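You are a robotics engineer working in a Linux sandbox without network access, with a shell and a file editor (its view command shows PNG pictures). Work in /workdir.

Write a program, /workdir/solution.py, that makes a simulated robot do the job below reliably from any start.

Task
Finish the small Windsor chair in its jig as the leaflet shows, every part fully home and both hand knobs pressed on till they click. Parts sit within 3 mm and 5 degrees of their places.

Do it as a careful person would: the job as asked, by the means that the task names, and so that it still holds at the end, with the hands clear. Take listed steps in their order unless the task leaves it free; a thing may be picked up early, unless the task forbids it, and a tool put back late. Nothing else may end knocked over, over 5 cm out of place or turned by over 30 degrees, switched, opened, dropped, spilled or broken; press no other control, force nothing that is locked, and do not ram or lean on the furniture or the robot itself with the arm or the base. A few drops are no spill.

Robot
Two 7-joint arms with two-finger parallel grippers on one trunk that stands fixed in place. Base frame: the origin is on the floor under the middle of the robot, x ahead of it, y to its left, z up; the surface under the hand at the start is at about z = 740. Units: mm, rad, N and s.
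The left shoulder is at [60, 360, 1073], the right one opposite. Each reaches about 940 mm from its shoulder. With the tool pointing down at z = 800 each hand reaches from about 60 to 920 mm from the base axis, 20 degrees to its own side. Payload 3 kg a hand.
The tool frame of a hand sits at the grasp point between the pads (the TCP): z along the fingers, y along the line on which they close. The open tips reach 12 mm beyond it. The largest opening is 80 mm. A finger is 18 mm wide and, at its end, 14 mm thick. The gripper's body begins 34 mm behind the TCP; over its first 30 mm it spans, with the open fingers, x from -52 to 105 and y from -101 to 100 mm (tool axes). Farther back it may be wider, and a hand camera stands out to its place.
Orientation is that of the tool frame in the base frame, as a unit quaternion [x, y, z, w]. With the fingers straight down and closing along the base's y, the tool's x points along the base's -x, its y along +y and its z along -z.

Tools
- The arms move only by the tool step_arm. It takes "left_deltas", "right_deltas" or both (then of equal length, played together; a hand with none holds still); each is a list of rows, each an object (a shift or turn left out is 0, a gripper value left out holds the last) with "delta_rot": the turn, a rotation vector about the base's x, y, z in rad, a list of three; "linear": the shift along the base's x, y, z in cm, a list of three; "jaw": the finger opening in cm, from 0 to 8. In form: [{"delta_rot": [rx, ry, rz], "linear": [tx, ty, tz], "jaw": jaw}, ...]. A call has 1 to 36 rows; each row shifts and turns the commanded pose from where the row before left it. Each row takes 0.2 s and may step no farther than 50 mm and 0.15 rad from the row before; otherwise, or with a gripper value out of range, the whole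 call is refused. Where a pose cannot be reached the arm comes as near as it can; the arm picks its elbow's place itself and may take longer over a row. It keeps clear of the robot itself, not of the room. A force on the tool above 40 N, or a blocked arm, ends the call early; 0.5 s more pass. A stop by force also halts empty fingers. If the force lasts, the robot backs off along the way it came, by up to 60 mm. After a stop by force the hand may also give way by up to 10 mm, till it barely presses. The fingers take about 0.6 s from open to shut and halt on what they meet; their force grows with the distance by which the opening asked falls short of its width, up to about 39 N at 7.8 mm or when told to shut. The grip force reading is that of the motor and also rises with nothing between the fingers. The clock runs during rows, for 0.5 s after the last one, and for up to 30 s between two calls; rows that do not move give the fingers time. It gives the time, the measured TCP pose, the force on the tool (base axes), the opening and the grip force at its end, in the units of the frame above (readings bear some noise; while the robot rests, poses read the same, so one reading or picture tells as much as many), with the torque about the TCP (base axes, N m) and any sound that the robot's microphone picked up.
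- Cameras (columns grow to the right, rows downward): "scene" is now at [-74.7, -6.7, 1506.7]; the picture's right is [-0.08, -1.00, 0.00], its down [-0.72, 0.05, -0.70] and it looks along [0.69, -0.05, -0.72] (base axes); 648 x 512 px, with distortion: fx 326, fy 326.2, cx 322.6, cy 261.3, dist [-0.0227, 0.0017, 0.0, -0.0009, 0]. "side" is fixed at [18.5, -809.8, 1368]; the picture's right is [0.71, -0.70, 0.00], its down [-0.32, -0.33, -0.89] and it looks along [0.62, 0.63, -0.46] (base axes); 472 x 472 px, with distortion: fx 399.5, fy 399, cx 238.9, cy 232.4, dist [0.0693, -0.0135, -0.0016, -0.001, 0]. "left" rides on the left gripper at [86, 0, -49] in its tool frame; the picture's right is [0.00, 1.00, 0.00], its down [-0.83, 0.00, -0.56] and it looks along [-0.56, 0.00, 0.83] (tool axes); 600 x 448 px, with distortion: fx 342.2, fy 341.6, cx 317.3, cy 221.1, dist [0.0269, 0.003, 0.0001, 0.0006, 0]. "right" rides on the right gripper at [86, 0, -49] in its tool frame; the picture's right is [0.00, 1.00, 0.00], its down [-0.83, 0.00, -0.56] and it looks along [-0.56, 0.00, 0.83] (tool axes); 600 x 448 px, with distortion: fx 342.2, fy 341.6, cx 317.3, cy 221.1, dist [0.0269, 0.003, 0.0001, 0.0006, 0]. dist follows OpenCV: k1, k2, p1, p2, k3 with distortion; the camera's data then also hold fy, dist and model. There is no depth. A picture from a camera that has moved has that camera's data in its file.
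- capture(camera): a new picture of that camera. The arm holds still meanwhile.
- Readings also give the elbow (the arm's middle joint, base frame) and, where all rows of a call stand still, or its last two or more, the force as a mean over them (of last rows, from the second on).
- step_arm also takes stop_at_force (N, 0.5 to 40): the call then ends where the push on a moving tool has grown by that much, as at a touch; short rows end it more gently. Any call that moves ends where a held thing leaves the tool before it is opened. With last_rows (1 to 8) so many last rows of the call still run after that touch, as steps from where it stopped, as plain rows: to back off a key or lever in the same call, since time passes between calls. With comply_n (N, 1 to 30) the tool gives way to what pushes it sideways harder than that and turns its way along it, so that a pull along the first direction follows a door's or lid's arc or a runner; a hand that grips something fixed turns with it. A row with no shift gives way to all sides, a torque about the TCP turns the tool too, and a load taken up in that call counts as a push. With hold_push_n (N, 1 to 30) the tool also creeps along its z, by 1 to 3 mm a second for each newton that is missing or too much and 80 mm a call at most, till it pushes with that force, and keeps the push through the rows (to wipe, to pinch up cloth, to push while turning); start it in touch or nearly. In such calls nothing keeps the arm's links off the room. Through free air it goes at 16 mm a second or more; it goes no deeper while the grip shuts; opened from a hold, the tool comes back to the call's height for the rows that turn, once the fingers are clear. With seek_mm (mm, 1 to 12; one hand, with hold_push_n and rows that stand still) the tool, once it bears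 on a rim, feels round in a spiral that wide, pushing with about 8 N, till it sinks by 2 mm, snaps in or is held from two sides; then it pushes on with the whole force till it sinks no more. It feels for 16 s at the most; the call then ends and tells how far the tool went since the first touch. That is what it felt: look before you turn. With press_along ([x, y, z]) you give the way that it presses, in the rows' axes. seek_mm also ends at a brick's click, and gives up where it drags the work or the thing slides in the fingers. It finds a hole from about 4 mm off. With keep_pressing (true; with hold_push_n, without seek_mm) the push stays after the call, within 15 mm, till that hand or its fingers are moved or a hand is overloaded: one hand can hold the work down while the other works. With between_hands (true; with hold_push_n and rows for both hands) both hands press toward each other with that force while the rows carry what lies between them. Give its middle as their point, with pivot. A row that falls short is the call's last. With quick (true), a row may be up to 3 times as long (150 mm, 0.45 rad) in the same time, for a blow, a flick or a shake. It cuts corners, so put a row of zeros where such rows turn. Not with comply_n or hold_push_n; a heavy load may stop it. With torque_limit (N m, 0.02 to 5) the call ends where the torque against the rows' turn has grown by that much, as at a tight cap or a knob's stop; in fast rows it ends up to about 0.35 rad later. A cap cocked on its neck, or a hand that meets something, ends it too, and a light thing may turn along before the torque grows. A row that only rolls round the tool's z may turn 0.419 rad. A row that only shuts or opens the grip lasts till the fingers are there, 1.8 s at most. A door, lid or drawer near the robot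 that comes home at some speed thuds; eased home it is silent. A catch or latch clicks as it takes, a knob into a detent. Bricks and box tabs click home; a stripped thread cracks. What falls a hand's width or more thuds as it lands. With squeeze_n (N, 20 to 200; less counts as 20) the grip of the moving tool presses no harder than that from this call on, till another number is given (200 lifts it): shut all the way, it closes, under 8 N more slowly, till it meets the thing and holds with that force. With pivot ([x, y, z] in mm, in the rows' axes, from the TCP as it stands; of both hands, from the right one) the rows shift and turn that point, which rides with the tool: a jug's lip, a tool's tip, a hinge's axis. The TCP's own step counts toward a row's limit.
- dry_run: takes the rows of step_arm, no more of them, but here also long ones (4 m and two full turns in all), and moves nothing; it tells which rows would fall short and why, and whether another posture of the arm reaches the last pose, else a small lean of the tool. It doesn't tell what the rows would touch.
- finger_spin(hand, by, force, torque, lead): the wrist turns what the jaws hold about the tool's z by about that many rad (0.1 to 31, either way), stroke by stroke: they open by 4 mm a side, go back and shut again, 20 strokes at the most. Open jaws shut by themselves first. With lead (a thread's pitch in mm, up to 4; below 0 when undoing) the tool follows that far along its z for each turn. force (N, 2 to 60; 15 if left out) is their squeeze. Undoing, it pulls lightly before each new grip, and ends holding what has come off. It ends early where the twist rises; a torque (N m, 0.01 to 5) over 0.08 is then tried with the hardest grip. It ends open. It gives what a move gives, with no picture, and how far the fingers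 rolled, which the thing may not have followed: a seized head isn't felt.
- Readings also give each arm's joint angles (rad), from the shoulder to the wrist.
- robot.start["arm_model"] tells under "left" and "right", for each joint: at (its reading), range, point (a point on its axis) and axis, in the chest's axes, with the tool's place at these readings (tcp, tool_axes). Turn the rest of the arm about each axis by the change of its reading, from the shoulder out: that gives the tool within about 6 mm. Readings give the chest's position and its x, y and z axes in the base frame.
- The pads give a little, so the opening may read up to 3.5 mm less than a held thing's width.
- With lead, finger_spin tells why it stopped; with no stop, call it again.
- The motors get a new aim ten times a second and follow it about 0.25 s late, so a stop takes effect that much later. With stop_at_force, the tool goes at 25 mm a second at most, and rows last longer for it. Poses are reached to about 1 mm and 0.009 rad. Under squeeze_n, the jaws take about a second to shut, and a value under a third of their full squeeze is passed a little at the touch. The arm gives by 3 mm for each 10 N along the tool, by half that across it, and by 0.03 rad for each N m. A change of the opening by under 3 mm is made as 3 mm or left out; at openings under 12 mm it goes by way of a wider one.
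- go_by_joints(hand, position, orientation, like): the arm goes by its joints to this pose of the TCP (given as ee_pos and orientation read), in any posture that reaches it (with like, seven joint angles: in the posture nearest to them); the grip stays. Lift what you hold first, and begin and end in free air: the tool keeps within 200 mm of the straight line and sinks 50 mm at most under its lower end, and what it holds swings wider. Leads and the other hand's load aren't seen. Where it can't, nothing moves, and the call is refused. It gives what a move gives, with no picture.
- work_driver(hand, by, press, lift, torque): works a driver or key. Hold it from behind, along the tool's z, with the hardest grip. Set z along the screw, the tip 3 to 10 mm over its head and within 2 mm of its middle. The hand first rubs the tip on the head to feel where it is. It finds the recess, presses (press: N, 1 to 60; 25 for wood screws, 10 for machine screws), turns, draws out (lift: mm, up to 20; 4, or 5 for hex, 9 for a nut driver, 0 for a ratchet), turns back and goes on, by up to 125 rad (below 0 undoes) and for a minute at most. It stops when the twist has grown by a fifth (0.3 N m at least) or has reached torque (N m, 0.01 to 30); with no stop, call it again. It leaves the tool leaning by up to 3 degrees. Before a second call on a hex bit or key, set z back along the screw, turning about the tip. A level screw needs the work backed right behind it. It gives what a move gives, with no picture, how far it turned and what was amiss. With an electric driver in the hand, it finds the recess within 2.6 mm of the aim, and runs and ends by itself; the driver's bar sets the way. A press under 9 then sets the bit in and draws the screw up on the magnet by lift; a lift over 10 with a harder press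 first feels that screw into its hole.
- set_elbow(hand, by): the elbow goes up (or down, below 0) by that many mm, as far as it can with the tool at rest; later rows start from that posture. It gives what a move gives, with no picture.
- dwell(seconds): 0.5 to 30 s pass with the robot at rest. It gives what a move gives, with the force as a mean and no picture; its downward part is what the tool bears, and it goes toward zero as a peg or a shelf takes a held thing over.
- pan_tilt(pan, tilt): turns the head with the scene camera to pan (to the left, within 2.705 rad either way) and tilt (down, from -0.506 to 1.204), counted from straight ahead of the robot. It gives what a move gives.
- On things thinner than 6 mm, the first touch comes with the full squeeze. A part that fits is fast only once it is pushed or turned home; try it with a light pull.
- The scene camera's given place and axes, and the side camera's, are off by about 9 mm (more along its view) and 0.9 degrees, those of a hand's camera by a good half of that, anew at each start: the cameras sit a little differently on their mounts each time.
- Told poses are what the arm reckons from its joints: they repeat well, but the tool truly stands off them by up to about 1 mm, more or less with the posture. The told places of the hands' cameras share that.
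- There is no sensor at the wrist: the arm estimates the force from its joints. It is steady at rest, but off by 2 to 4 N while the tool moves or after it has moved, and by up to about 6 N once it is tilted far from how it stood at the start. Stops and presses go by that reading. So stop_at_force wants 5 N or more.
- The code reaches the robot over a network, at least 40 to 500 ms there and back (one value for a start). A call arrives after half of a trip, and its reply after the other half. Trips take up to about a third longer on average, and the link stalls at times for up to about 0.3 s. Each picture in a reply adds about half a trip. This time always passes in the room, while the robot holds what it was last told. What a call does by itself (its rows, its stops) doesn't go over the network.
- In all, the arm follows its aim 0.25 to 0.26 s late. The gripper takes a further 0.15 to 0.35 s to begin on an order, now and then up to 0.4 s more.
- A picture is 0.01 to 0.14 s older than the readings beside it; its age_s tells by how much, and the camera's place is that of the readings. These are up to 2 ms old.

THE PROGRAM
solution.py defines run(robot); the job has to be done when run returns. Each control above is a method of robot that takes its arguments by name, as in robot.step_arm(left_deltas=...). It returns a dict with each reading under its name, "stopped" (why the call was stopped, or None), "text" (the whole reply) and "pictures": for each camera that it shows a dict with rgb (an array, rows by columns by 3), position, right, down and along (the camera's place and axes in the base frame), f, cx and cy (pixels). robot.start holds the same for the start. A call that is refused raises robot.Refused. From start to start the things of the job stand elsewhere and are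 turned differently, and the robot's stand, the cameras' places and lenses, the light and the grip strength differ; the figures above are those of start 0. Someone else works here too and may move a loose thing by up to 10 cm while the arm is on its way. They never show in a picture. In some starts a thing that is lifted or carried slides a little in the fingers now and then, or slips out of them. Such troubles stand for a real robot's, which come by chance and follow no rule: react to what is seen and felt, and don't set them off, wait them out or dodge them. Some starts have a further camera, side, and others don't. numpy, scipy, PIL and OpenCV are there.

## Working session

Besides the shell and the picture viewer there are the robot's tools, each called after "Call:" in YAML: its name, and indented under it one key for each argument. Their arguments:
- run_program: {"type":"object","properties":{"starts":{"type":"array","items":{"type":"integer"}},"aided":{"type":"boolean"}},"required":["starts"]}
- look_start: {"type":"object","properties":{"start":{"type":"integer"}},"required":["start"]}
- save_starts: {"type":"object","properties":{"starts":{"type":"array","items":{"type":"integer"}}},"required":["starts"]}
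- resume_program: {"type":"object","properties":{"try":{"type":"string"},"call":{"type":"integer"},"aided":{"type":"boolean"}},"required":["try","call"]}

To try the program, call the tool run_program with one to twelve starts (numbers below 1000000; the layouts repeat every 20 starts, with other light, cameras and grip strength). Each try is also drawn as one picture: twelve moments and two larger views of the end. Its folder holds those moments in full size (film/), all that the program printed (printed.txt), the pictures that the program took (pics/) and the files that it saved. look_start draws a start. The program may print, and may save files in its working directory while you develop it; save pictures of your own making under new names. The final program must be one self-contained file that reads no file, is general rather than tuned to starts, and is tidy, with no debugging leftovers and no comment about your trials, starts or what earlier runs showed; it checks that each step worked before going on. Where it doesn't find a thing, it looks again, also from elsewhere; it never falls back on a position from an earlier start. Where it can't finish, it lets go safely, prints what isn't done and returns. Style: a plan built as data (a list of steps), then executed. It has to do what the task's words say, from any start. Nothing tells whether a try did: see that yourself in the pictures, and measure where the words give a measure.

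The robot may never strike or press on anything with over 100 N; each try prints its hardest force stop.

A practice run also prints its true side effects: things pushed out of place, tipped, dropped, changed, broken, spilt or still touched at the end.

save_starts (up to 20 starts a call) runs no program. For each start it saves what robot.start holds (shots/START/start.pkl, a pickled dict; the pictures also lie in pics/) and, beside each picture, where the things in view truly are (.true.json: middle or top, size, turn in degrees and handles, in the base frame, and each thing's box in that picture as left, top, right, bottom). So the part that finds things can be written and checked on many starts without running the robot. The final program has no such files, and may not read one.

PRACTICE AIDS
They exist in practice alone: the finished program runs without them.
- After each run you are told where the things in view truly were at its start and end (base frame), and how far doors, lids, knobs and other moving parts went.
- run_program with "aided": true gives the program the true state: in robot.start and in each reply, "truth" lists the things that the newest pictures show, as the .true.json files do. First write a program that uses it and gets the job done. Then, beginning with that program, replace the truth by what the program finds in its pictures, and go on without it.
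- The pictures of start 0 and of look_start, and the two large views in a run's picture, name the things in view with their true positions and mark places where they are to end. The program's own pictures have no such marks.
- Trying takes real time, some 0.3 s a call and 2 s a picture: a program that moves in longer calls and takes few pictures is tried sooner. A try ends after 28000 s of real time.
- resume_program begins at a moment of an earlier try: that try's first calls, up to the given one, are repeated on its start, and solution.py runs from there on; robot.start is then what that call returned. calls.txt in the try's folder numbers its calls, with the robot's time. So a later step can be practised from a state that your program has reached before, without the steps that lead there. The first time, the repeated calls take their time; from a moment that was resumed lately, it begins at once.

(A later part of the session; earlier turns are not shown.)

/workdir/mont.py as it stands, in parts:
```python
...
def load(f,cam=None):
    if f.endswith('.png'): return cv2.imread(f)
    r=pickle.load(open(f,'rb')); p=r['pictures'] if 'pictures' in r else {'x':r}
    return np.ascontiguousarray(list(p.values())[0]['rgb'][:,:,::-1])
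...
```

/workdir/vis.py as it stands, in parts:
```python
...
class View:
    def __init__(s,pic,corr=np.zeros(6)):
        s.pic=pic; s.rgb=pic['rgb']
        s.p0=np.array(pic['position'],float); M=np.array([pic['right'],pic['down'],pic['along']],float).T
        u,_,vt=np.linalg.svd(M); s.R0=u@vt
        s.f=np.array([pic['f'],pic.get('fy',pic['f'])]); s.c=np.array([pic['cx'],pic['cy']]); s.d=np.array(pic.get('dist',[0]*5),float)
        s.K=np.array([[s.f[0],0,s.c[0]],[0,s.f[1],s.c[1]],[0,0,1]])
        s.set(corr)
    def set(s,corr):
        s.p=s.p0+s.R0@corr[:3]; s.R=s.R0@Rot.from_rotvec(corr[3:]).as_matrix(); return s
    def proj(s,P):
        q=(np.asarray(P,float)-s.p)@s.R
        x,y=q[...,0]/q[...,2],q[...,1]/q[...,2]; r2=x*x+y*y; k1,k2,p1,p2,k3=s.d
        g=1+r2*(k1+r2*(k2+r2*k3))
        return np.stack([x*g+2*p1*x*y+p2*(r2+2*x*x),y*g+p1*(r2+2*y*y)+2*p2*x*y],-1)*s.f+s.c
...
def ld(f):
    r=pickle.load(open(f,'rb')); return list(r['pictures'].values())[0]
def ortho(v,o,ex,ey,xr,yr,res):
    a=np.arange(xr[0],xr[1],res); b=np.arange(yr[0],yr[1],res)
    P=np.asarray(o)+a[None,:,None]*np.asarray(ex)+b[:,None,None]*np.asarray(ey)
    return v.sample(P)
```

Call:
run_program:
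  starts: [2]

```text
start 2: the program ran to its end; ended at 22 s after 13 calls; force stops 0; side effects: none; picture: runs/005_start2/film.png
truly, at the start (base frame, mm): long spindle middle [618.0, 315.0, 835.0], turned -78.0 degrees; long spindle middle [627.0, 271.0, 835.0], turned -78.0 degrees; long spindle middle [636.0, 227.0, 835.0], turned -78.0 degrees; long spindle middle [645.0, 183.0, 835.0], turned -78.0 degrees; long spindle middle [654.0, 139.0, 835.0], turned -78.0 degrees; short spindle middle [569.0, 282.0, 789.0], turned -78.0 degrees; short spindle middle [578.0, 238.0, 789.0], turned -78.0 degrees; short spindle middle [587.0, 194.0, 789.0], turned -78.0 degrees; short spindle middle [596.0, 150.0, 789.0], turned -78.0 degrees; arm post middle [519.0, 249.0, 793.0], turned -78.0 degrees; arm post middle [538.0, 161.0, 793.0], turned -78.0 degrees; bent arm rail middle [645.0, -367.0, 758.0], turned -88.0 degrees; curved crest rail middle [462.0, -278.0, 755.0], turned 37.0 degrees; walnut leg wedge middle [424.0, 174.0, 759.0], turned -103.0 degrees; walnut leg wedge middle [416.0, 135.0, 759.0], turned -103.0 degrees; walnut leg wedge middle [407.0, 96.0, 759.0], turned -103.0 degrees
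truly, at the end (base frame, mm): long spindle middle [618.0, 315.0, 835.0], turned -78.0 degrees; long spindle middle [627.0, 271.0, 835.0], turned -78.0 degrees; long spindle middle [636.0, 227.0, 835.0], turned -78.0 degrees; long spindle middle [645.0, 183.0, 835.0], turned -78.0 degrees; long spindle middle [654.0, 139.0, 835.0], turned -78.0 degrees; short spindle middle [569.0, 282.0, 789.0], turned -78.0 degrees; short spindle middle [578.0, 238.0, 789.0], turned -78.0 degrees; short spindle middle [587.0, 194.0, 789.0], turned -78.0 degrees; short spindle middle [596.0, 150.0, 789.0], turned -78.0 degrees; arm post middle [519.0, 249.0, 793.0], turned -78.0 degrees; arm post middle [538.0, 161.0, 793.0], turned -78.0 degrees; bent arm rail middle [645.0, -367.0, 758.0], turned -88.0 degrees; curved crest rail middle [462.0, -278.0, 755.0], turned 37.0 degrees; walnut leg wedge middle [424.0, 174.0, 759.0], turned -103.0 degrees; walnut leg wedge middle [416.0, 135.0, 759.0], turned -103.0 degrees; walnut leg wedge middle [407.0, 96.0, 759.0], turned -103.0 degrees
left move [ 520  120 1080] err [-1.   0.3 -0.1] 0.004 F [-0.4, -3.2, -0.5] open 80.1 None []
right move [ 500 -400 1150] err [-0.4 -0.4 -1. ] 0.005 F [0.5, -0.5, 0.3] open 80.1 None []
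right move [ 520.  -186.4 1232.1] err [-0.2 -0.9 -0.3] 0.006 F [3.0, 0.1, -0.5] open 80.1 None []
left move [ 520  120 1080] err [-0.5  0.4  0.4] 0.004 F [1.8, -2.2, -2.5] open 80.1 None []
left move [ 520  120 1080] err [-0.6 -0.2  0.4] 0.007 F [0.9, -1.9, -1.4] open 80.1 None []
left move [ 520  120 1080] err [-0.7 -0.1  0.3] 0.003 F [0.1, -2.3, -0.9] open 9.9 None []
left move [ 520  120 1080] err [-0.8  0.1  0.1] 0.002 F [-0.6, -1.8, -1.5] open 9.9 None []
left move [ 520  120 1080] err [-0.8 -0.1  1. ] 0.0 F [-0.1, -3.3, -0.6] open 9.9 None []
{'stopped': None, 'text': 'left hand would fall short: row 1 (row 1: joint 2, 7 at its end (1 is at the shoulder); short by 26.0 mm and 0.14 rad; another posture of the arm reaches the last pose)', 'left hand would fall short': 'row 1 (row 1: joint 2, 7 at its end (1 is at the shoulder); short by 26.0 mm and 0.14 rad; another posture of the arm reaches the last pose)', 'pictures': {}}
```

```bash
cd /workdir; cat > m3.py <<'E'
from vis import *
out,obs=pickle.load(open('ba0.pkl','rb'))
D='runs/005_start2/'; ims=[]
for i in [0,1,3]:
    v=View(ld(D+f'h{i}.pkl'),out['r'][:6])
    im=np.ascontiguousarray(ortho(v,[520,120,1080],[1,0,0],[0,0,-1],(-150,150),(-300,30),0.5))
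    for z in range(0,300,50):
        r=int((300-z)*2); cv2.line(im,(0,r),(600,r),(0,255,0),1); cv2.putText(im,str(z),(5,r-2),0,.4,(0,255,0))
    for x in range(-100,101,50):
        c=(x+150)*2; cv2.line(im,(c,0),(c,660),(0,255,0),1)
    ims.append(im)
cv2.imwrite('v/a.png',np.hstack(ims)[:,:,::-1])
E
python3 m3.py
```

```text
(no output)
```

View /workdir/v/a.png

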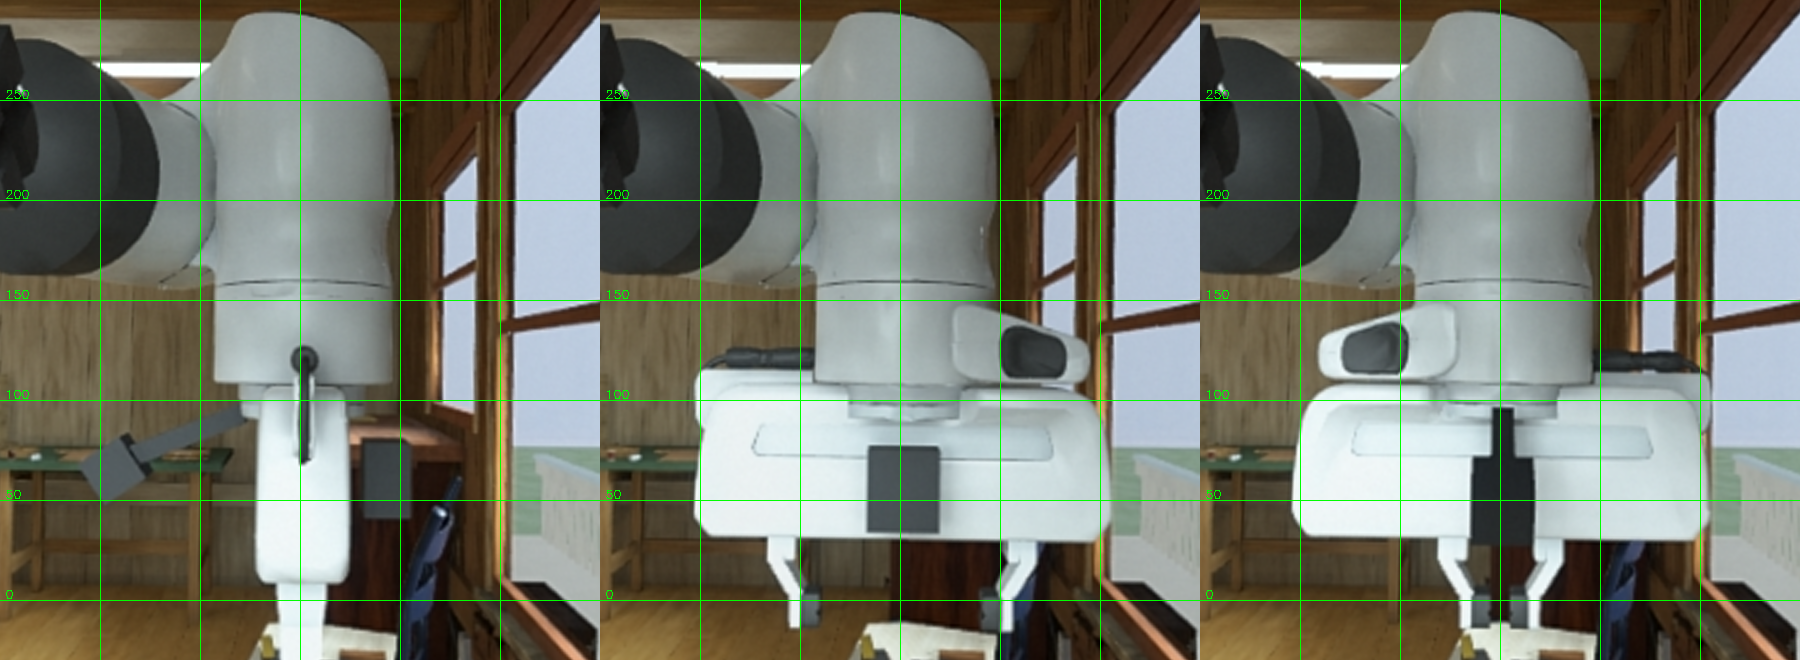

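View /workdir/runs/005_start2/film.png

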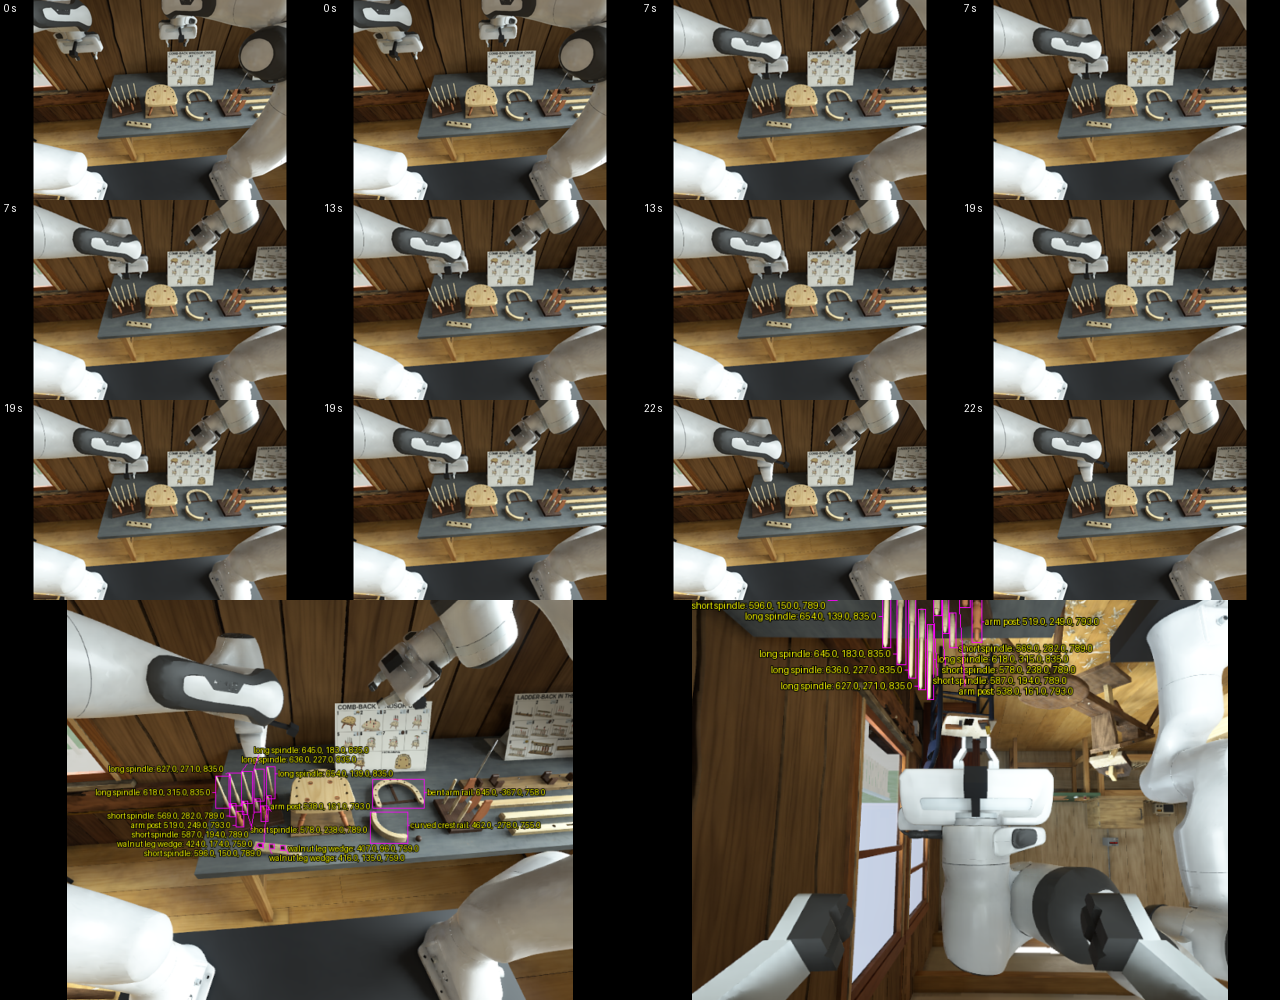

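```bash
cd /workdir; cat > m4.py <<'E'
from vis import *
np.set_printoptions(suppress=True,linewidth=200,precision=3)
out,obs=pickle.load(open('ba0.pkl','rb'))
M=np.array([[42,-36,0],[42,36,0],[-42,-52,0],[-42,52,0.]])
for h in 'lr':
    def W(q): return Rot.from_rotvec(q[9:12]).apply(M)+q[6:9]
    def res(q): return np.concatenate([(v.set(q[:6]).proj(W(q))-o).ravel() for v,o in obs[h]])
    s=least_squares(res,np.r_[np.zeros(6),563,-50,875,0,0,0],x_scale=np.r_[[1]*3,[.005]*3,[1]*3,[.005]*3])
    q=s.x; print(h,q[:3],q[3:6]*1000,q[6:9],q[9:]*1000,s.fun.std())
    C=np.linalg.inv(s.jac.T@s.jac); print(np.sqrt(np.diag(C))*0.3*np.r_[[1]*3,[1000]*3,[1]*3,[1000]*3])
    for v,o in obs[h]:
        v.set(q[:6])
        t=least_squares(lambda z:(v.proj(Rot.from_rotvec(z[3:]).apply(M)+z[:3])-o).ravel(),q[6:],x_scale=[1,1,1,.01,.01,.01])
        print(t.x[:3]-q[6:9],(t.x[3:])*1000,t.fun.std().round(3),v.pic['age_s'])
E
python3 m4.py
```

```text
l [-3.842 -0.403 -3.578] [ 7.5   -1.66  -7.076] [562.695 -49.499 874.791] [ 3.197 -0.451 -0.364] 0.17669805738751443
[0.264 0.284 0.202 1.358 1.175 4.51  0.047 0.086 0.187 1.917 2.041 4.525]
[ 0.048  0.236 -0.054] [ 2.991  3.458 -0.582] 0.02 0.035
[-0.082 -0.06   0.022] [ 1.822  1.358 -0.543] 0.017 0.034
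[-0.124  0.052 -0.068] [ 2.467  0.086 -0.08 ] 0.017 0.029
[ 0.109 -0.18   0.019] [ 3.259 -1.259 -0.171] 0.016 0.045
[-0.061  0.026 -0.053] [ 2.534 -2.443 -0.888] 0.008 0.014
[-0.09  -0.015 -0.002] [ 1.305 -2.856 -0.097] 0.014 0.042
[ 0.114 -0.264  0.259] [ 0.463  3.303 -0.35 ] 0.009 0.013
[0.004 0.058 0.094] [ 2.936  0.031 -0.172] 0.005 0.034
r [ 4.61  -0.237 -6.645] [-4.701 -7.474 13.084] [564.494 -51.461 874.522] [  0.788   0.235 -14.66 ] 0.210733382895445
[0.284 0.269 0.187 1.248 1.246 5.52  0.05  0.1   0.166 2.054 2.028 5.524]
[-0.026  0.289 -0.345] [ -2.937  -1.296 -13.678] 0.016 0.048
[-0.205 -0.156  0.135] [  3.078  -0.159 -14.731] 0.019 0.028
[-0.01  -0.041  0.164] [  2.114   0.625 -14.583] 0.019 0.023
[0.099 0.131 0.157] [  0.267   2.054 -15.282] 0.023 0.042
[-0.227 -0.102  0.164] [  1.686  -2.355 -14.397] 0.007 0.042
[ 0.363 -0.137  0.279] [ -1.071  -0.57  -15.628] 0.007 0.036
[-0.036 -0.074  0.062] [  1.184  -2.005 -14.098] 0.028 0.038
[ 0.042 -0.013 -0.118] [ -1.314  -0.837 -14.351] 0.005 0.032
```

```bash
cd /workdir; cat > m5.py <<'E'
from vis import *
import time
np.set_printoptions(suppress=True,linewidth=200,precision=1)
a=np.radians(np.arange(-90,91,10)); 
half=[(16+105*np.cos(t),105*np.sin(t)) for t in np.radians(np.arange(0,81,10))]+[(-53,111),(-69,106),(-79,91),(-84,45)]
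SEAT=np.array(half+[(x,-y) for x,y in half[:0:-1]])
C={}
for s in range(20):
    P=pickle.load(open(f'shots/{s}/start.pkl','rb'))['pictures']; v=View(P['scene'])
    res=3; im=ortho(v,[0,0,875],[1,0,0],[0,1,0],(200,1000),(-500,400),res).astype(np.float32)
    g=cv2.GaussianBlur(np.sqrt(im[...,0]),(0,0),1); gx,gy=cv2.Sobel(g,-1,1,0)/8,cv2.Sobel(g,-1,0,1)/8; m=np.hypot(gx,gy)+.3; gx/=m; gy/=m
    best=(-9,)
    pts=[];ns=[]
    for p,q in zip(SEAT,np.roll(SEAT,-1,0)):
        n=int(np.linalg.norm(q-p)/4)
        for t in (np.arange(n)+.5)/n: pts.append(p+(q-p)*t); d=(q-p)/np.linalg.norm(q-p); ns.append([d[1],-d[0]])
    pts=np.array(pts);ns=np.array(ns)
    for yaw in np.radians(np.arange(-30,31,2)):
        R=np.array([[np.cos(yaw),-np.sin(yaw)],[np.sin(yaw),np.cos(yaw)]]); k=np.zeros((2,101,101),np.float32); ij=np.round(pts@R.T/res).astype(int)+50; n=ns@R.T
        for c in range(2): np.add.at(k[c],(ij[:,1],ij[:,0]),-n[:,c]/len(n))
        sc=cv2.filter2D(gx,-1,k[0])+cv2.filter2D(gy,-1,k[1]); i,j=np.unravel_index(sc.argmax(),sc.shape)
        if sc[i,j]>best[0]: best=(sc[i,j],200+j*res,-500+i*res,np.degrees(yaw))
    _,x,y,yaw=best; C[s]=(x,y,yaw)
    H=np.array([[83.4,-56.6],[56,-78.4],[-20,-88],[-42,-52],[42,-36],[0,-88],[0,88],[104,0]])+[x,y]
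    print(s,np.round(best,2),'L',np.linalg.norm(H-[60,360],axis=1),'R',np.linalg.norm(H[[5,6,7]]-[60,-360],axis=1))
pickle.dump(C,open('chairs.pkl','wb'))
E
python3 m5.py
```

```text
0 [  0.7 590.  -89.    0. ] L [794.9 788.4 740.6 699.4 749.9 754.5 641.3 776.9] R [560.7 640.1 689.5]
1 [  0.6 506.  -44.   -4. ] L [701.7 696.2 650.8 609.2 657.1 664.1 546.6 682.4] R [500.9 601.8 634.3]
2 [  0.7 548.  -53.    2. ] L [739.6 733.1 685.6 644.3 694.6 699.4 586.3 721.8] R [534.9 627.8 666.9]
3 [  0.6 482.   43.    2. ] L [628.5 620.3 570.6 529.7 583.  584.9 480.1 614.1] R [526.6 647.4 662.6]
4 [   0.6  656.  -143.    -2. ] L [880.2 873.6 825.3 784.2 835.2 839.3 726.3 862. ] R [609.8 669.5 732.9]
5 [   0.5  443.  -149.    -2. ] L [733.1 733.3 698.7 656.5 691.1 709.3 569.1 704.5] R [402.3 485.9 530.7]
6 [   0.6  653.  -146.    -2. ] L [879.8 873.3 825.3 784.2 834.9 839.3 725.5 861.3] R [606.2 665.5 729.1]
7 [  0.5 590.   58.   -2. ] L [710.5 698.6 642.  602.9 664.4 658.  571.6 702.3] R [624.3 732.8 759.4]
8 [  0.7 506.    1.    0. ] L [673.  665.8 617.5 576.3 627.8 631.4 521.9 656.8] R [522.9 632.9 657.9]
9 [  0.5 551.  -38.    0. ] L [732.5 725.4 676.8 635.7 687.3 690.9 580.7 715.8] R [543.9 639.7 676.5]
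10 [  0.6 506.  -98.    0. ] L [738.3 734.7 692.5 650.6 694.4 705.  579.5 715.7] R [478.7 566.9 609.2]
11 [  0.5 611.  -92.    0. ] L [813.1 806.1 757.3 716.3 768.  771.5 660.4 795.8] R [579.7 656.  707.7]
12 [   0.4  557.  -152.     2. ] L [812.5 808.9 766.5 724.7 768.7 779.1 653.3 789.5] R [511.3 578.5 636. ]
13 [  0.6 569.  -98.    0. ] L [784.7 779.1 733.  691.5 740.  746.5 629.3 765.2] R [537.9 617.7 666.6]
14 [  0.6 497.  -47.   -4. ] L [697.  691.9 647.2 605.6 652.4 660.3 541.  677. ] R [491.5 593.1 625. ]
15 [  0.8 434.   49.   -4. ] L [586.8 580.1 533.4 491.9 541.7 546.9 435.4 570.3] R [492.9 622.  629.1]
16 [  0.6 548.  -47.    0. ] L [735.8 729.1 681.2 640.  690.8 695.1 583.  718.4] R [537.4 631.6 669.7]
17 [  0.5 671.   13.    0. ] L [803.2 791.1 733.8 695.  757.  750.  663.6 794.8] R [674.2 765.4 806.4]
18 [  0.6 509.    7.    0. ] L [671.7 664.2 615.2 574.2 626.4 629.4 521.4 656.1] R [528.6 639.2 663.7]
19 [   0.6  509.  -107.     0. ] L [746.7 743.3 701.5 659.6 702.9 713.9 587.6 723.8] R [478.4 563.8 608.1]
```

```bash
mkdir -p /workdir/src; cd /workdir/src; cat > a_geom.py <<'E'
import itertools
from dataclasses import dataclass, field

import cv2
import numpy as np
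from scipy import ndimage
from scipy.optimize import least_squares
from scipy.spatial.transform import Rotation

X, Y, Z = np.eye(3)


# ---------------------------------------------------------------- poses

def unit(v):
    v = np.asarray(v, float)
    return v / np.maximum(np.linalg.norm(v, axis=-1, keepdims=True), 1e-12)


def turn(rotvec):
    return Rotation.from_rotvec(rotvec).as_matrix()


def about(axis, degrees):
    return turn(np.asarray(axis, float) * np.radians(degrees))


def wrap(degrees):
    return (degrees + 180) % 360 - 180


def bearing(v):
    return float(np.degrees(np.arctan2(v[1], v[0])))


def angle_between(a, b):
    return float(np.degrees(np.arccos(np.clip(unit(a) @ unit(b), -1, 1))))


def swing(a, b):
    """The smallest turn that takes direction a to direction b."""
    axis = np.cross(a, b)
    return about(unit(axis) if np.linalg.norm(axis) > 1e-9 else X, angle_between(a, b))


class Pose:
    """A place p (mm) and axes R; pose(points) maps points out of that frame."""

    def __init__(self, p=(0, 0, 0), R=np.eye(3)):
        self.p, self.R = np.array(p, float), np.array(R, float)

    def __call__(self, points):
        return np.asarray(points, float) @ self.R.T + self.p

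    def __mul__(self, other):
        return Pose(self(other.p), self.R @ other.R)

    def inverse(self):
        return Pose(-self.p @ self.R, self.R.T)

    def local(self, points):
        return (np.asarray(points, float) - self.p) @ self.R

    def shifted(self, by):
        return Pose(self.p + by, self.R)

    def nudged(self, d):
        return Pose(self.p + d[:3], turn(d[3:]) @ self.R)

    def to(self, other):
        """Shift and rotation vector that lead to the other pose."""
        return np.r_[other.p - self.p, Rotation.from_matrix(other.R @ self.R.T).as_rotvec()]

    @property
    def yaw(self):
        return bearing(self.R[:, 0])

    @property
    def lean(self):
        return angle_between(self.R[:, 2], Z)


def level(x, y, z, yaw=0.0):
    return Pose((x, y, z), about(Z, yaw))


def hand_axes(azimuth, tilt=0.0):
    """Fingers down, then tipped toward the azimuth by tilt; the camera trails behind."""
    return about(Z, azimuth) @ about(Y, -tilt) @ np.diag([-1.0, 1.0, -1.0])


# ---------------------------------------------------------------- shapes

class Solid:
    """A closed surface of stacked rings: bottom to top, each counter-clockwise."""

    def __init__(self, rings):
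        v = self.rings = np.asarray(rings, float)
        beside = np.roll(v, -1, 1)
        self.quads = np.stack([v[:-1], beside[:-1], beside[1:], v[1:]], 2)
        self.normals = unit(np.cross(beside[1:] - v[:-1], v[1:] - beside[:-1]))
        self.middles = self.quads.mean(2)

    def contour(self, eye):
        """Ends of the edges between faces turned to and from the eye, with the face in front on their left."""
        front = ((eye - self.middles) * self.normals).sum(-1) > 0
        beside = np.roll(front, -1, 1)
        above = np.vstack([front[1:], front[-1:]])
        q = self.quads
        pairs = [q[front & ~beside][:, [1, 2]], q[~front & beside][:, [2, 1]],
                 q[front & ~above][:, [2, 3]], q[~front & above][:, [3, 2]]]
        return np.concatenate(pairs), q[front]

    def cloud(self, spacing=6.0):
        """Points spread over the surface."""
        points = []
        for a, b, c, d in self.quads.reshape(-1, 4, 3):
            nu = int(max(np.linalg.norm(b - a), np.linalg.norm(c - d)) / spacing) + 2
            nv = int(max(np.linalg.norm(d - a), np.linalg.norm(c - b)) / spacing) + 2
            points.append(np.linspace(np.linspace(a, b, nu), np.linspace(d, c, nu), nv).reshape(-1, 3))
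        points = np.concatenate(points)
        return points[np.unique(np.round(points / (0.6 * spacing)), axis=0, return_index=True)[1]]


def heading(degrees):
    a = np.radians(degrees)
    return np.stack([np.cos(a), np.sin(a), np.zeros_like(a)], -1)


def lathe(profile, at=(0, 0, 0), sides=24):
    """A turned part from (height, radius) pairs."""
    profile = [(profile[0][0], 0)] + list(profile) + [(profile[-1][0], 0)]
    ring = heading(np.arange(sides) * 360 / sides)
    return Solid([ring * r + h * Z + at for h, r in profile])


def slab(profile, at=(0, 0, 0)):
    """A four-sided part from (height, half size in x, half size in y)."""
    profile = [(profile[0][0], 0, 0)] + list(profile) + [(profile[-1][0], 0, 0)]
    corners = np.array([[1, -1, 0], [1, 1, 0], [-1, 1, 0], [-1, -1, 0]])
    return Solid([corners * (a, b, 0) + h * Z + at for h, a, b in profile])


def bow(span, arms, profile):
    """A rail bent round the seat's back, with straight arms and round ends, from (height, half width) pairs."""
    angles = np.linspace(-span, span, int(span / 2.5) + 1)
    line = list(BOW_CENTRE + BOW_RADIUS * heading(angles))
    if arms:
        line = [line[0] - arms * X] + line + [line[-1] - arms * X]
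        angles = np.r_[-span, angles, span]
    cap = np.array([45, 90, 135])
    line = np.array(line + line[-1:] * 3 + line[::-1] + line[:1] * 3)
    out = heading(np.r_[angles, span + cap, angles[::-1] + 180, 180 - span + cap])
    profile = [(profile[0][0], 0)] + list(profile) + [(profile[-1][0], 0)]
    return Solid([line + out * w + h * Z for h, w in profile])
E
cat > b_kit.py <<'E'


# ---------------------------------------------------------------- the kit
# The seat's frame lies in its top, midway between the legs; x points to the back of the chair.

BOW_CENTRE, BOW_RADIUS = np.array([16.0, 0, 0]), 88.0
SEAT_HEIGHT = 135.0
LEG_ENDS = np.array([[42, -36, 0], [42, 36, 0], [-42, -52, 0], [-42, 52, 0]], float)
LONG_HOLES = BOW_CENTRE + BOW_RADIUS * heading(np.array([-40.0, -20, 0, 20, 40]))
SHORT_HOLES = BOW_CENTRE + BOW_RADIUS * heading(np.array([-63.0, 63, -86, 86]))
POST_HOLES = np.array([[-20, -88, 0], [-20, 88, 0]], float)

PALE, CHERRY, WALNUT, LEG_END = (1.3, 0, -1), (1.5, -0.5, -1), (0.6, -0.6, -0.8), (0.3, -1, 0)


@dataclass
class Shape:
    """Solids in the thing's own frame, and the mix of red, green and blue that is stronger on it than around it."""
    solids: list
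    tint: tuple
    points: np.ndarray = field(init=False)

    def __post_init__(self):
        self.points = np.concatenate([s.cloud() for s in self.solids])


def seat_outline():
    half = list(BOW_CENTRE + 105 * heading(np.arange(0.0, 81, 10)))
    half += [(-53, 111, 0), (-69, 106, 0), (-79, 91, 0), (-84, 45, 0)]
    half = np.array(half, float)
    return np.vstack([half, half[:0:-1] * (1, -1, 1)])


SPINDLE_BODY = [(0, 2.8), (1.2, 3.7), (14, 3.9), (38, 6.1), (60, 5.9), (75, 5.2)]
SEAT = Shape([Solid([seat_outline() * s + h * Z for h, s in [(-24, 0), (-24, 1), (0, 1), (0, 0)]])], PALE)
DISCS = Shape([lathe([(-0.01, 9.5), (0, 9.5)], at, 48) for at in LEG_ENDS], LEG_END)
LONG = Shape([lathe(SPINDLE_BODY + [(75, 3.6), (172, 3.6), (178, 1.2)])], PALE)
SHORT = Shape([lathe(SPINDLE_BODY + [(75, 3.6), (80, 3.5), (85.5, 1.2)])], PALE)
POST = Shape([lathe([(0, 3.8), (1.2, 4.7), (16, 4.7), (16, 6), (20, 8), (25, 6.5), (34, 9), (42, 9), (59, 6.2),
                     (67, 8.6), (73, 8.6), (73, 4.5), (92, 4.5), (95, 2.6)])], CHERRY)
WEDGE = Shape([slab([(0, 0.9, 7), (29, 2.5, 7)])], (-1, -0.5, 0))
KNOB = Shape([lathe([(0, 9.5), (3, 10.5), (8, 10.3), (12, 8.6), (15, 5.6), (17, 1.5)])], WALNUT)
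RAIL = Shape([bow(90, 46, [(0, 9.5), (1, 10.5), (11, 10.5), (12, 9.5)])], PALE)
CREST = Shape([bow(53, 0, [(0, 8), (1, 9), (28.5, 9), (30, 7.5)])], PALE)
BLOCK = Shape([slab([(0, 16, 76), (16, 16, 76)])], PALE)
E
cat > c_vision.py <<'E'


# ---------------------------------------------------------------- pictures

class View:
    """A picture with its camera; mount corrects the camera's told place."""

    def __init__(self, picture, mount=Pose()):
        self.rgb = picture["rgb"].astype(np.float32)
        u, _, vt = np.linalg.svd(np.array([picture["right"], picture["down"], picture["along"]], float).T)
        self.told = Pose(picture["position"], u @ vt)
        self.pose = self.told * mount
        self.focal = np.array([picture["f"], picture.get("fy", picture["f"])], float)
        self.centre = np.array([picture["cx"], picture["cy"]], float)
        self.dist = np.array(picture.get("dist", np.zeros(5)), float)
        self.hidden = np.zeros(self.rgb.shape[:2], np.uint8)

    def project(self, points, pose=None):
        q = (pose or self.pose).local(points)
        x, y = np.moveaxis(np.clip(q[..., :2] / np.maximum(q[..., 2:], 1e-3), -3, 3), -1, 0)
        r2 = np.minimum(x * x + y * y, 3)
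        k1, k2, p1, p2, k3 = self.dist
        gain = 1 + r2 * (k1 + r2 * (k2 + r2 * k3))
        return self.centre + self.focal * np.stack([x * gain + 2 * p1 * x * y + p2 * (r2 + 2 * x * x),
                                                    y * gain + 2 * p2 * x * y + p1 * (r2 + 2 * y * y)], -1)

    def sample(self, image, pixels, smooth=cv2.INTER_LINEAR):
        pixels = np.asarray(pixels, np.float32)
        return cv2.remap(image, pixels[..., 0], pixels[..., 1], smooth, borderMode=cv2.BORDER_REPLICATE)

    def shows(self, pixels):
        """Which pixels lie in the picture with nothing known in front of them."""
        height, width = self.hidden.shape
        inside = ((pixels > 3) & (pixels < (width - 4, height - 4))).all(-1)
        u, v = np.moveaxis(np.where(inside[..., None], pixels, 0).round().astype(int), -1, 0)
        return inside & (self.hidden[v, u] == 0)

    def hide(self, shape, pose, rim=2):
        """Leave out the pixels that a known thing covers."""
        mask = np.zeros_like(self.hidden)
        for solid in shape.solids:
            faces = pose(solid.contour(pose.local(self.pose.p))[1])
            faces = faces[(self.pose.local(faces)[..., 2] > 5).all(1)]
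            for face in self.project(faces).round().astype(np.int32):
                cv2.fillConvexPoly(mask, face, 1)
        self.hidden = self.hidden | cv2.dilate(mask, np.ones((2 * rim + 1,) * 2, np.uint8))

    def outline(self, shape, pose, spacing=2.0):
        """Points on the thing's silhouette (in its own frame) and the outward directions there (in the picture)."""
        contours = [s.contour(pose.local(self.pose.p)) for s in shape.solids]
        edges, faces = (np.concatenate(c) for c in zip(*contours))
        ends = self.project(pose(edges))
        along = ends[:, 1] - ends[:, 0]
        reached = np.r_[0, np.cumsum(np.linalg.norm(along, axis=1))]
        marks = np.interp(np.arange(spacing / 2, reached[-1], max(spacing, reached[-1] / 600)),
                          reached, np.arange(len(reached)))
        index, share = marks.astype(int), (marks % 1)[:, None]
        points = edges[index, 0] * (1 - share) + edges[index, 1] * share
        normals = unit(along[index]) @ np.array([[0, 1], [-1, 0]])
        pixels = self.project(pose(points))
        keep = self.shows(pixels)
        if keep.any():
            corner = pixels[keep].min(0) - 4
            mask = np.zeros((3 * (pixels[keep].max(0) + 4 - corner)).astype(int)[::-1], np.uint8)
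            for face in (3 * (self.project(pose(faces)) - corner)).round().astype(np.int32):
                cv2.fillConvexPoly(mask, face, 1)
            u, v = (3 * (pixels[keep] + 1.2 * normals[keep] - corner)).round().astype(int).T
            keep[keep] = mask[v, u] == 0
        return points[keep], normals[keep]

    def edges(self, shape, pose, reach):
        """Seeks the thing's edge across its silhouette: points, directions, pixels found and their weights."""
        points, normals = self.outline(shape, pose)
        if len(points) == 0:
            return points, normals, normals, np.zeros(0)
        pixels = self.project(pose(points))
        steps = np.arange(-reach - 2, reach + 2.01, 0.25)
        across = pixels[:, None] + steps[:, None] * normals[:, None]
        aside = normals[:, None] @ np.array([[0, 0.8], [-0.8, 0]])
        colours = sum(self.sample(self.rgb, across + k * aside, cv2.INTER_CUBIC) for k in (-1, 0, 1)) / 3
        fall = -4 * ndimage.gaussian_filter1d(colours, 2.5, axis=1, order=1, mode="nearest")
        strength = np.linalg.norm(fall, axis=2) if reach < 1.6 else fall @ unit(shape.tint)
        peaks = (strength >= np.roll(strength, 1, 1)) & (strength > np.roll(strength, -1, 1))
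        score = np.where(peaks & (np.abs(steps) <= reach), strength, 0) * np.exp(-0.5 * (steps / reach) ** 2)
        rows, best = np.arange(len(points)), np.clip(score.argmax(1), 1, len(steps) - 2)
        a, b, c = (strength[rows, best + k] for k in (-1, 0, 1))
        offset = steps[best] + 0.125 * np.clip((c - a) / np.maximum(2 * b - a - c, 1e-6), -1, 1)
        weight = np.where(score[rows, best] > 0, np.clip((b - 1.5) / 5, 0, 1), 0)
        return points, normals, pixels + offset[:, None] * normals, weight


FLAT = (30, 30, 0.01, 1e-5, 1e-5, 0.5)
FREE = (30, 30, 30, 0.5, 0.5, 0.5)


def misfit(view, pose, edges, camera=None):
    points, normals, found, weight = edges
    return ((view.project(pose(points), camera) - found) * normals).sum(1) * np.sqrt(weight)


def fit(shape, pose, views, freedom=FLAT, reach=6.0):
    """Moves a shape onto its edges in the views. Gives its pose and the share of its silhouette that is confirmed.

    freedom says how far it may be off: mm along, then rad about, the base axes."""
    freedom, d = np.array(freedom, float), np.zeros(6)
    schedule = [r for r in (reach, reach * 0.7, reach * 0.45) if r > 2] + [2, 2, 1.5, 1.2]
    for r in schedule:
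        found = [(v, v.edges(shape, pose.nudged(d * freedom), r)) for v in views]
        if sum(e[3].sum() for _, e in found) < 5:
            return pose, 0.0
        for _ in range(4):
            def errors(q):
                return np.concatenate([misfit(v, pose.nudged(q * freedom), e) for v, e in found])
            e0 = errors(d)
            jacobian = np.stack([(errors(d + 1e-4 * k) - e0) / 1e-4 for k in np.eye(6)], 1)
            weighted = jacobian.T / (1 + (e0 / (0.25 * r)) ** 2) / r ** 2
            d = d - np.linalg.solve(weighted @ jacobian + np.eye(6), weighted @ e0 + d)
    pose = pose.nudged(d * freedom)
    return pose, support(shape, pose, views)


def support(shape, pose, views):
    """The share of a thing's silhouette that lies on edges in the views."""
    hits = []
    for view in views:
        points, normals, found, weight = view.edges(shape, pose, 1.5)
        hits.append(weight * (np.abs(((view.project(pose(points)) - found) * normals).sum(1)) < 0.9))
    hits = np.concatenate(hits)
    return float(hits.sum() / max(len(hits), 15))
E
cd ..; cat > dev.py <<'E'
import pickle,glob,sys,time,os
_src=''.join(open(f).read() for f in sorted(glob.glob('/workdir/src/[a-y]_*.py')))
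exec(compile(_src,'all','exec'))
np.set_printoptions(suppress=True,linewidth=200,precision=2)
def ld(f):
    r=pickle.load(open(f,'rb')); return list(r['pictures'].values())[0] if 'pictures' in r else r
def ps(p): return '%s yaw %.2f z-axis %s'%(np.round(p.p,2),p.yaw,np.round(np.degrees(p.R[:2,2]),2))
def overlay(v,items,s=4,pad=15):
    px=[v.project(p(sh.points)) for sh,p in items]; px=np.concatenate(px); H,W=v.rgb.shape[:2]
    a=np.clip(px.min(0)-pad,0,[W-9,H-9]).astype(int); b=np.clip(px.max(0)+pad,a+8,[W,H]).astype(int)
    im=cv2.resize(np.clip(v.rgb[a[1]:b[1],a[0]:b[0],::-1],0,255).astype(np.uint8),None,fx=s,fy=s,interpolation=cv2.INTER_CUBIC)
    for sh,p in items:
        P,n,f,w=v.edges(sh,p,1.5)
        for q,ww,g in zip(v.project(p(P)),w,f):
            cv2.circle(im,tuple(np.round(((q-a+.5)*s-.5)*8).astype(int).tolist()),8,(0,255,0) if ww>.5 and np.linalg.norm(q-g)<.9 else (0,0,255),-1,cv2.LINE_AA,3)
    return im[::-1,::-1]
def sheet(ims,out,width=1600):
    rows=[[]]
    for i in ims:
        i=i[:,:width]
        if rows[-1] and sum(j.shape[1] for j in rows[-1])+i.shape[1]>width: rows.append([])
        rows[-1].append(i)
    R=[]
    for r in rows:
        h=max(i.shape[0] for i in r); x=np.hstack([np.pad(i,((0,h-i.shape[0]),(0,0),(0,0))) for i in r]); R.append(x)
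    w=max(x.shape[1] for x in R)
    cv2.imwrite(out,np.vstack([np.pad(x,((0,0),(0,w-x.shape[1]),(0,0))) for x in R]))
E
cat > t1.py <<'E'
from dev import *
D='runs/004_start2/'
mL=Pose([-3.84,-.4,-3.58],turn(np.array([7.5,-1.66,-7.08])/1000)); mR=Pose([4.61,-.24,-6.65],turn(np.array([-4.7,-7.5,13.1])/1000))
ims=[]
t=time.time()
for i in range(0,8,3):
    v=View(ld(D+f'cl{i}.pkl'),mL); p,q=fit(DISCS,level(563,-50,875),[v],FREE); print(ps(p),q)
print(time.time()-t)
V=[View(ld(D+f'rack{i}.pkl'),mL) for i in range(4)]
items=[]
for sh,c in [(LONG,(618,315)),(LONG,(636,227)),(LONG,(654,139)),(SHORT,(569,282)),(SHORT,(587,194)),(POST,(519,249)),(POST,(538,161))]:
    p,q=fit(sh,level(*c,746),V,(5,5,5,.05,.05,1e-5),4); print(ps(p),round(q,2)); items.append((sh,p))
ims.append(overlay(V[1],items,3))
V=[View(ld(D+f'wedge{i}.pkl'),mL) for i in range(3)]
items=[]
p,q=fit(BLOCK,level(411.5,115.5,740,-13),V,FREE); print('block',ps(p),q); items.append((BLOCK,p))
for c in [(424,174),(416,135),(407,96)]:
    p,q=fit(WEDGE,level(*c,745,-13),V,(5,5,2,.05,.05,.1),4); print(ps(p),round(q,2)); items.append((WEDGE,p))
ims.append(overlay(V[1],items,2))
V=[View(ld(D+f'rail{i}.pkl'),mR) for i in range(3)]
p,q=fit(RAIL,level(645-37,-368,752,2),V,FREE,10); print('rail',ps(p),q); ims.append(overlay(V[1],[(RAIL,p)],2))
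V=[View(ld(D+f'crest{i}.pkl'),mR) for i in range(3)]
p,q=fit(CREST,level(462,-278,740,127)*Pose((-86,0,0)),V,FREE,10); print('crest',ps(p),q); ims.append(overlay(V[0],[(CREST,p)],2))
V=[View(ld(D+f'knob{i}.pkl'),mR) for i in range(2)]
for c in [(414,-400),(460,-393)]:
    p,q=fit(KNOB,level(*c,740),V,(30,30,3,1e-5,1e-5,1e-5),25); print('knob',ps(p),q); ims.append(overlay(V[1],[(KNOB,p)],4))
sheet(ims,'v/a.png')
E
python3 t1.py
```

```text
[562.81 -49.23 875.39] yaw -0.02 z-axis [ 0.2  -0.12] 1.0
[562.87 -49.32 875.54] yaw 0.01 z-axis [-0.07 -0.14] 0.9764705896377563
[562.59 -50.05 875.72] yaw -0.04 z-axis [0.18 0.11] 0.9884393215179443
0.091064453125
[618.12 315.95 746.14] yaw 0.00 z-axis [ 0.08 -0.14] 0.83
[636.79 227.64 746.03] yaw -0.00 z-axis [-0.1  -0.08] 0.91
[654.74 139.35 745.52] yaw 0.00 z-axis [ 0.06 -0.11] 0.86
[569.01 282.71 746.99] yaw 0.00 z-axis [ 0.05 -0.13] 0.76
[586.92 194.44 746.31] yaw 0.00 z-axis [ 0.43 -0.11] 0.85
[519.62 249.58 746.  ] yaw 0.00 z-axis [ 0.09 -0.36] 0.7
[538.   161.22 746.08] yaw 0.00 z-axis [-0.26  0.  ] 0.69
block [408.76 115.62 744.48] yaw -12.64 z-axis [ 5.37 -1.43] 0.5058495998382568
[423.94 174.41 745.04] yaw -12.13 z-axis [ 1.74 -0.44] 0.72
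[416.46 135.17 744.66] yaw -11.10 z-axis [-0.49 -0.04] 0.68
[407.46  97.05 744.58] yaw -11.67 z-axis [-0.02 -1.41] 0.76
rail [ 608.12 -368.41  751.47] yaw 1.60 z-axis [-0.48 -0.09] 0.9319842457771301
crest [ 514.18 -346.81  738.99] yaw 127.58 z-axis [ 0.22 -0.27] 0.8411147594451904
knob [ 415.14 -389.79  741.81] yaw -0.00 z-axis [-0. -0.] 0.7096773982048035
knob [ 466.44 -386.41  741.3 ] yaw -0.00 z-axis [ 0. -0.] 0.7607830762863159
```

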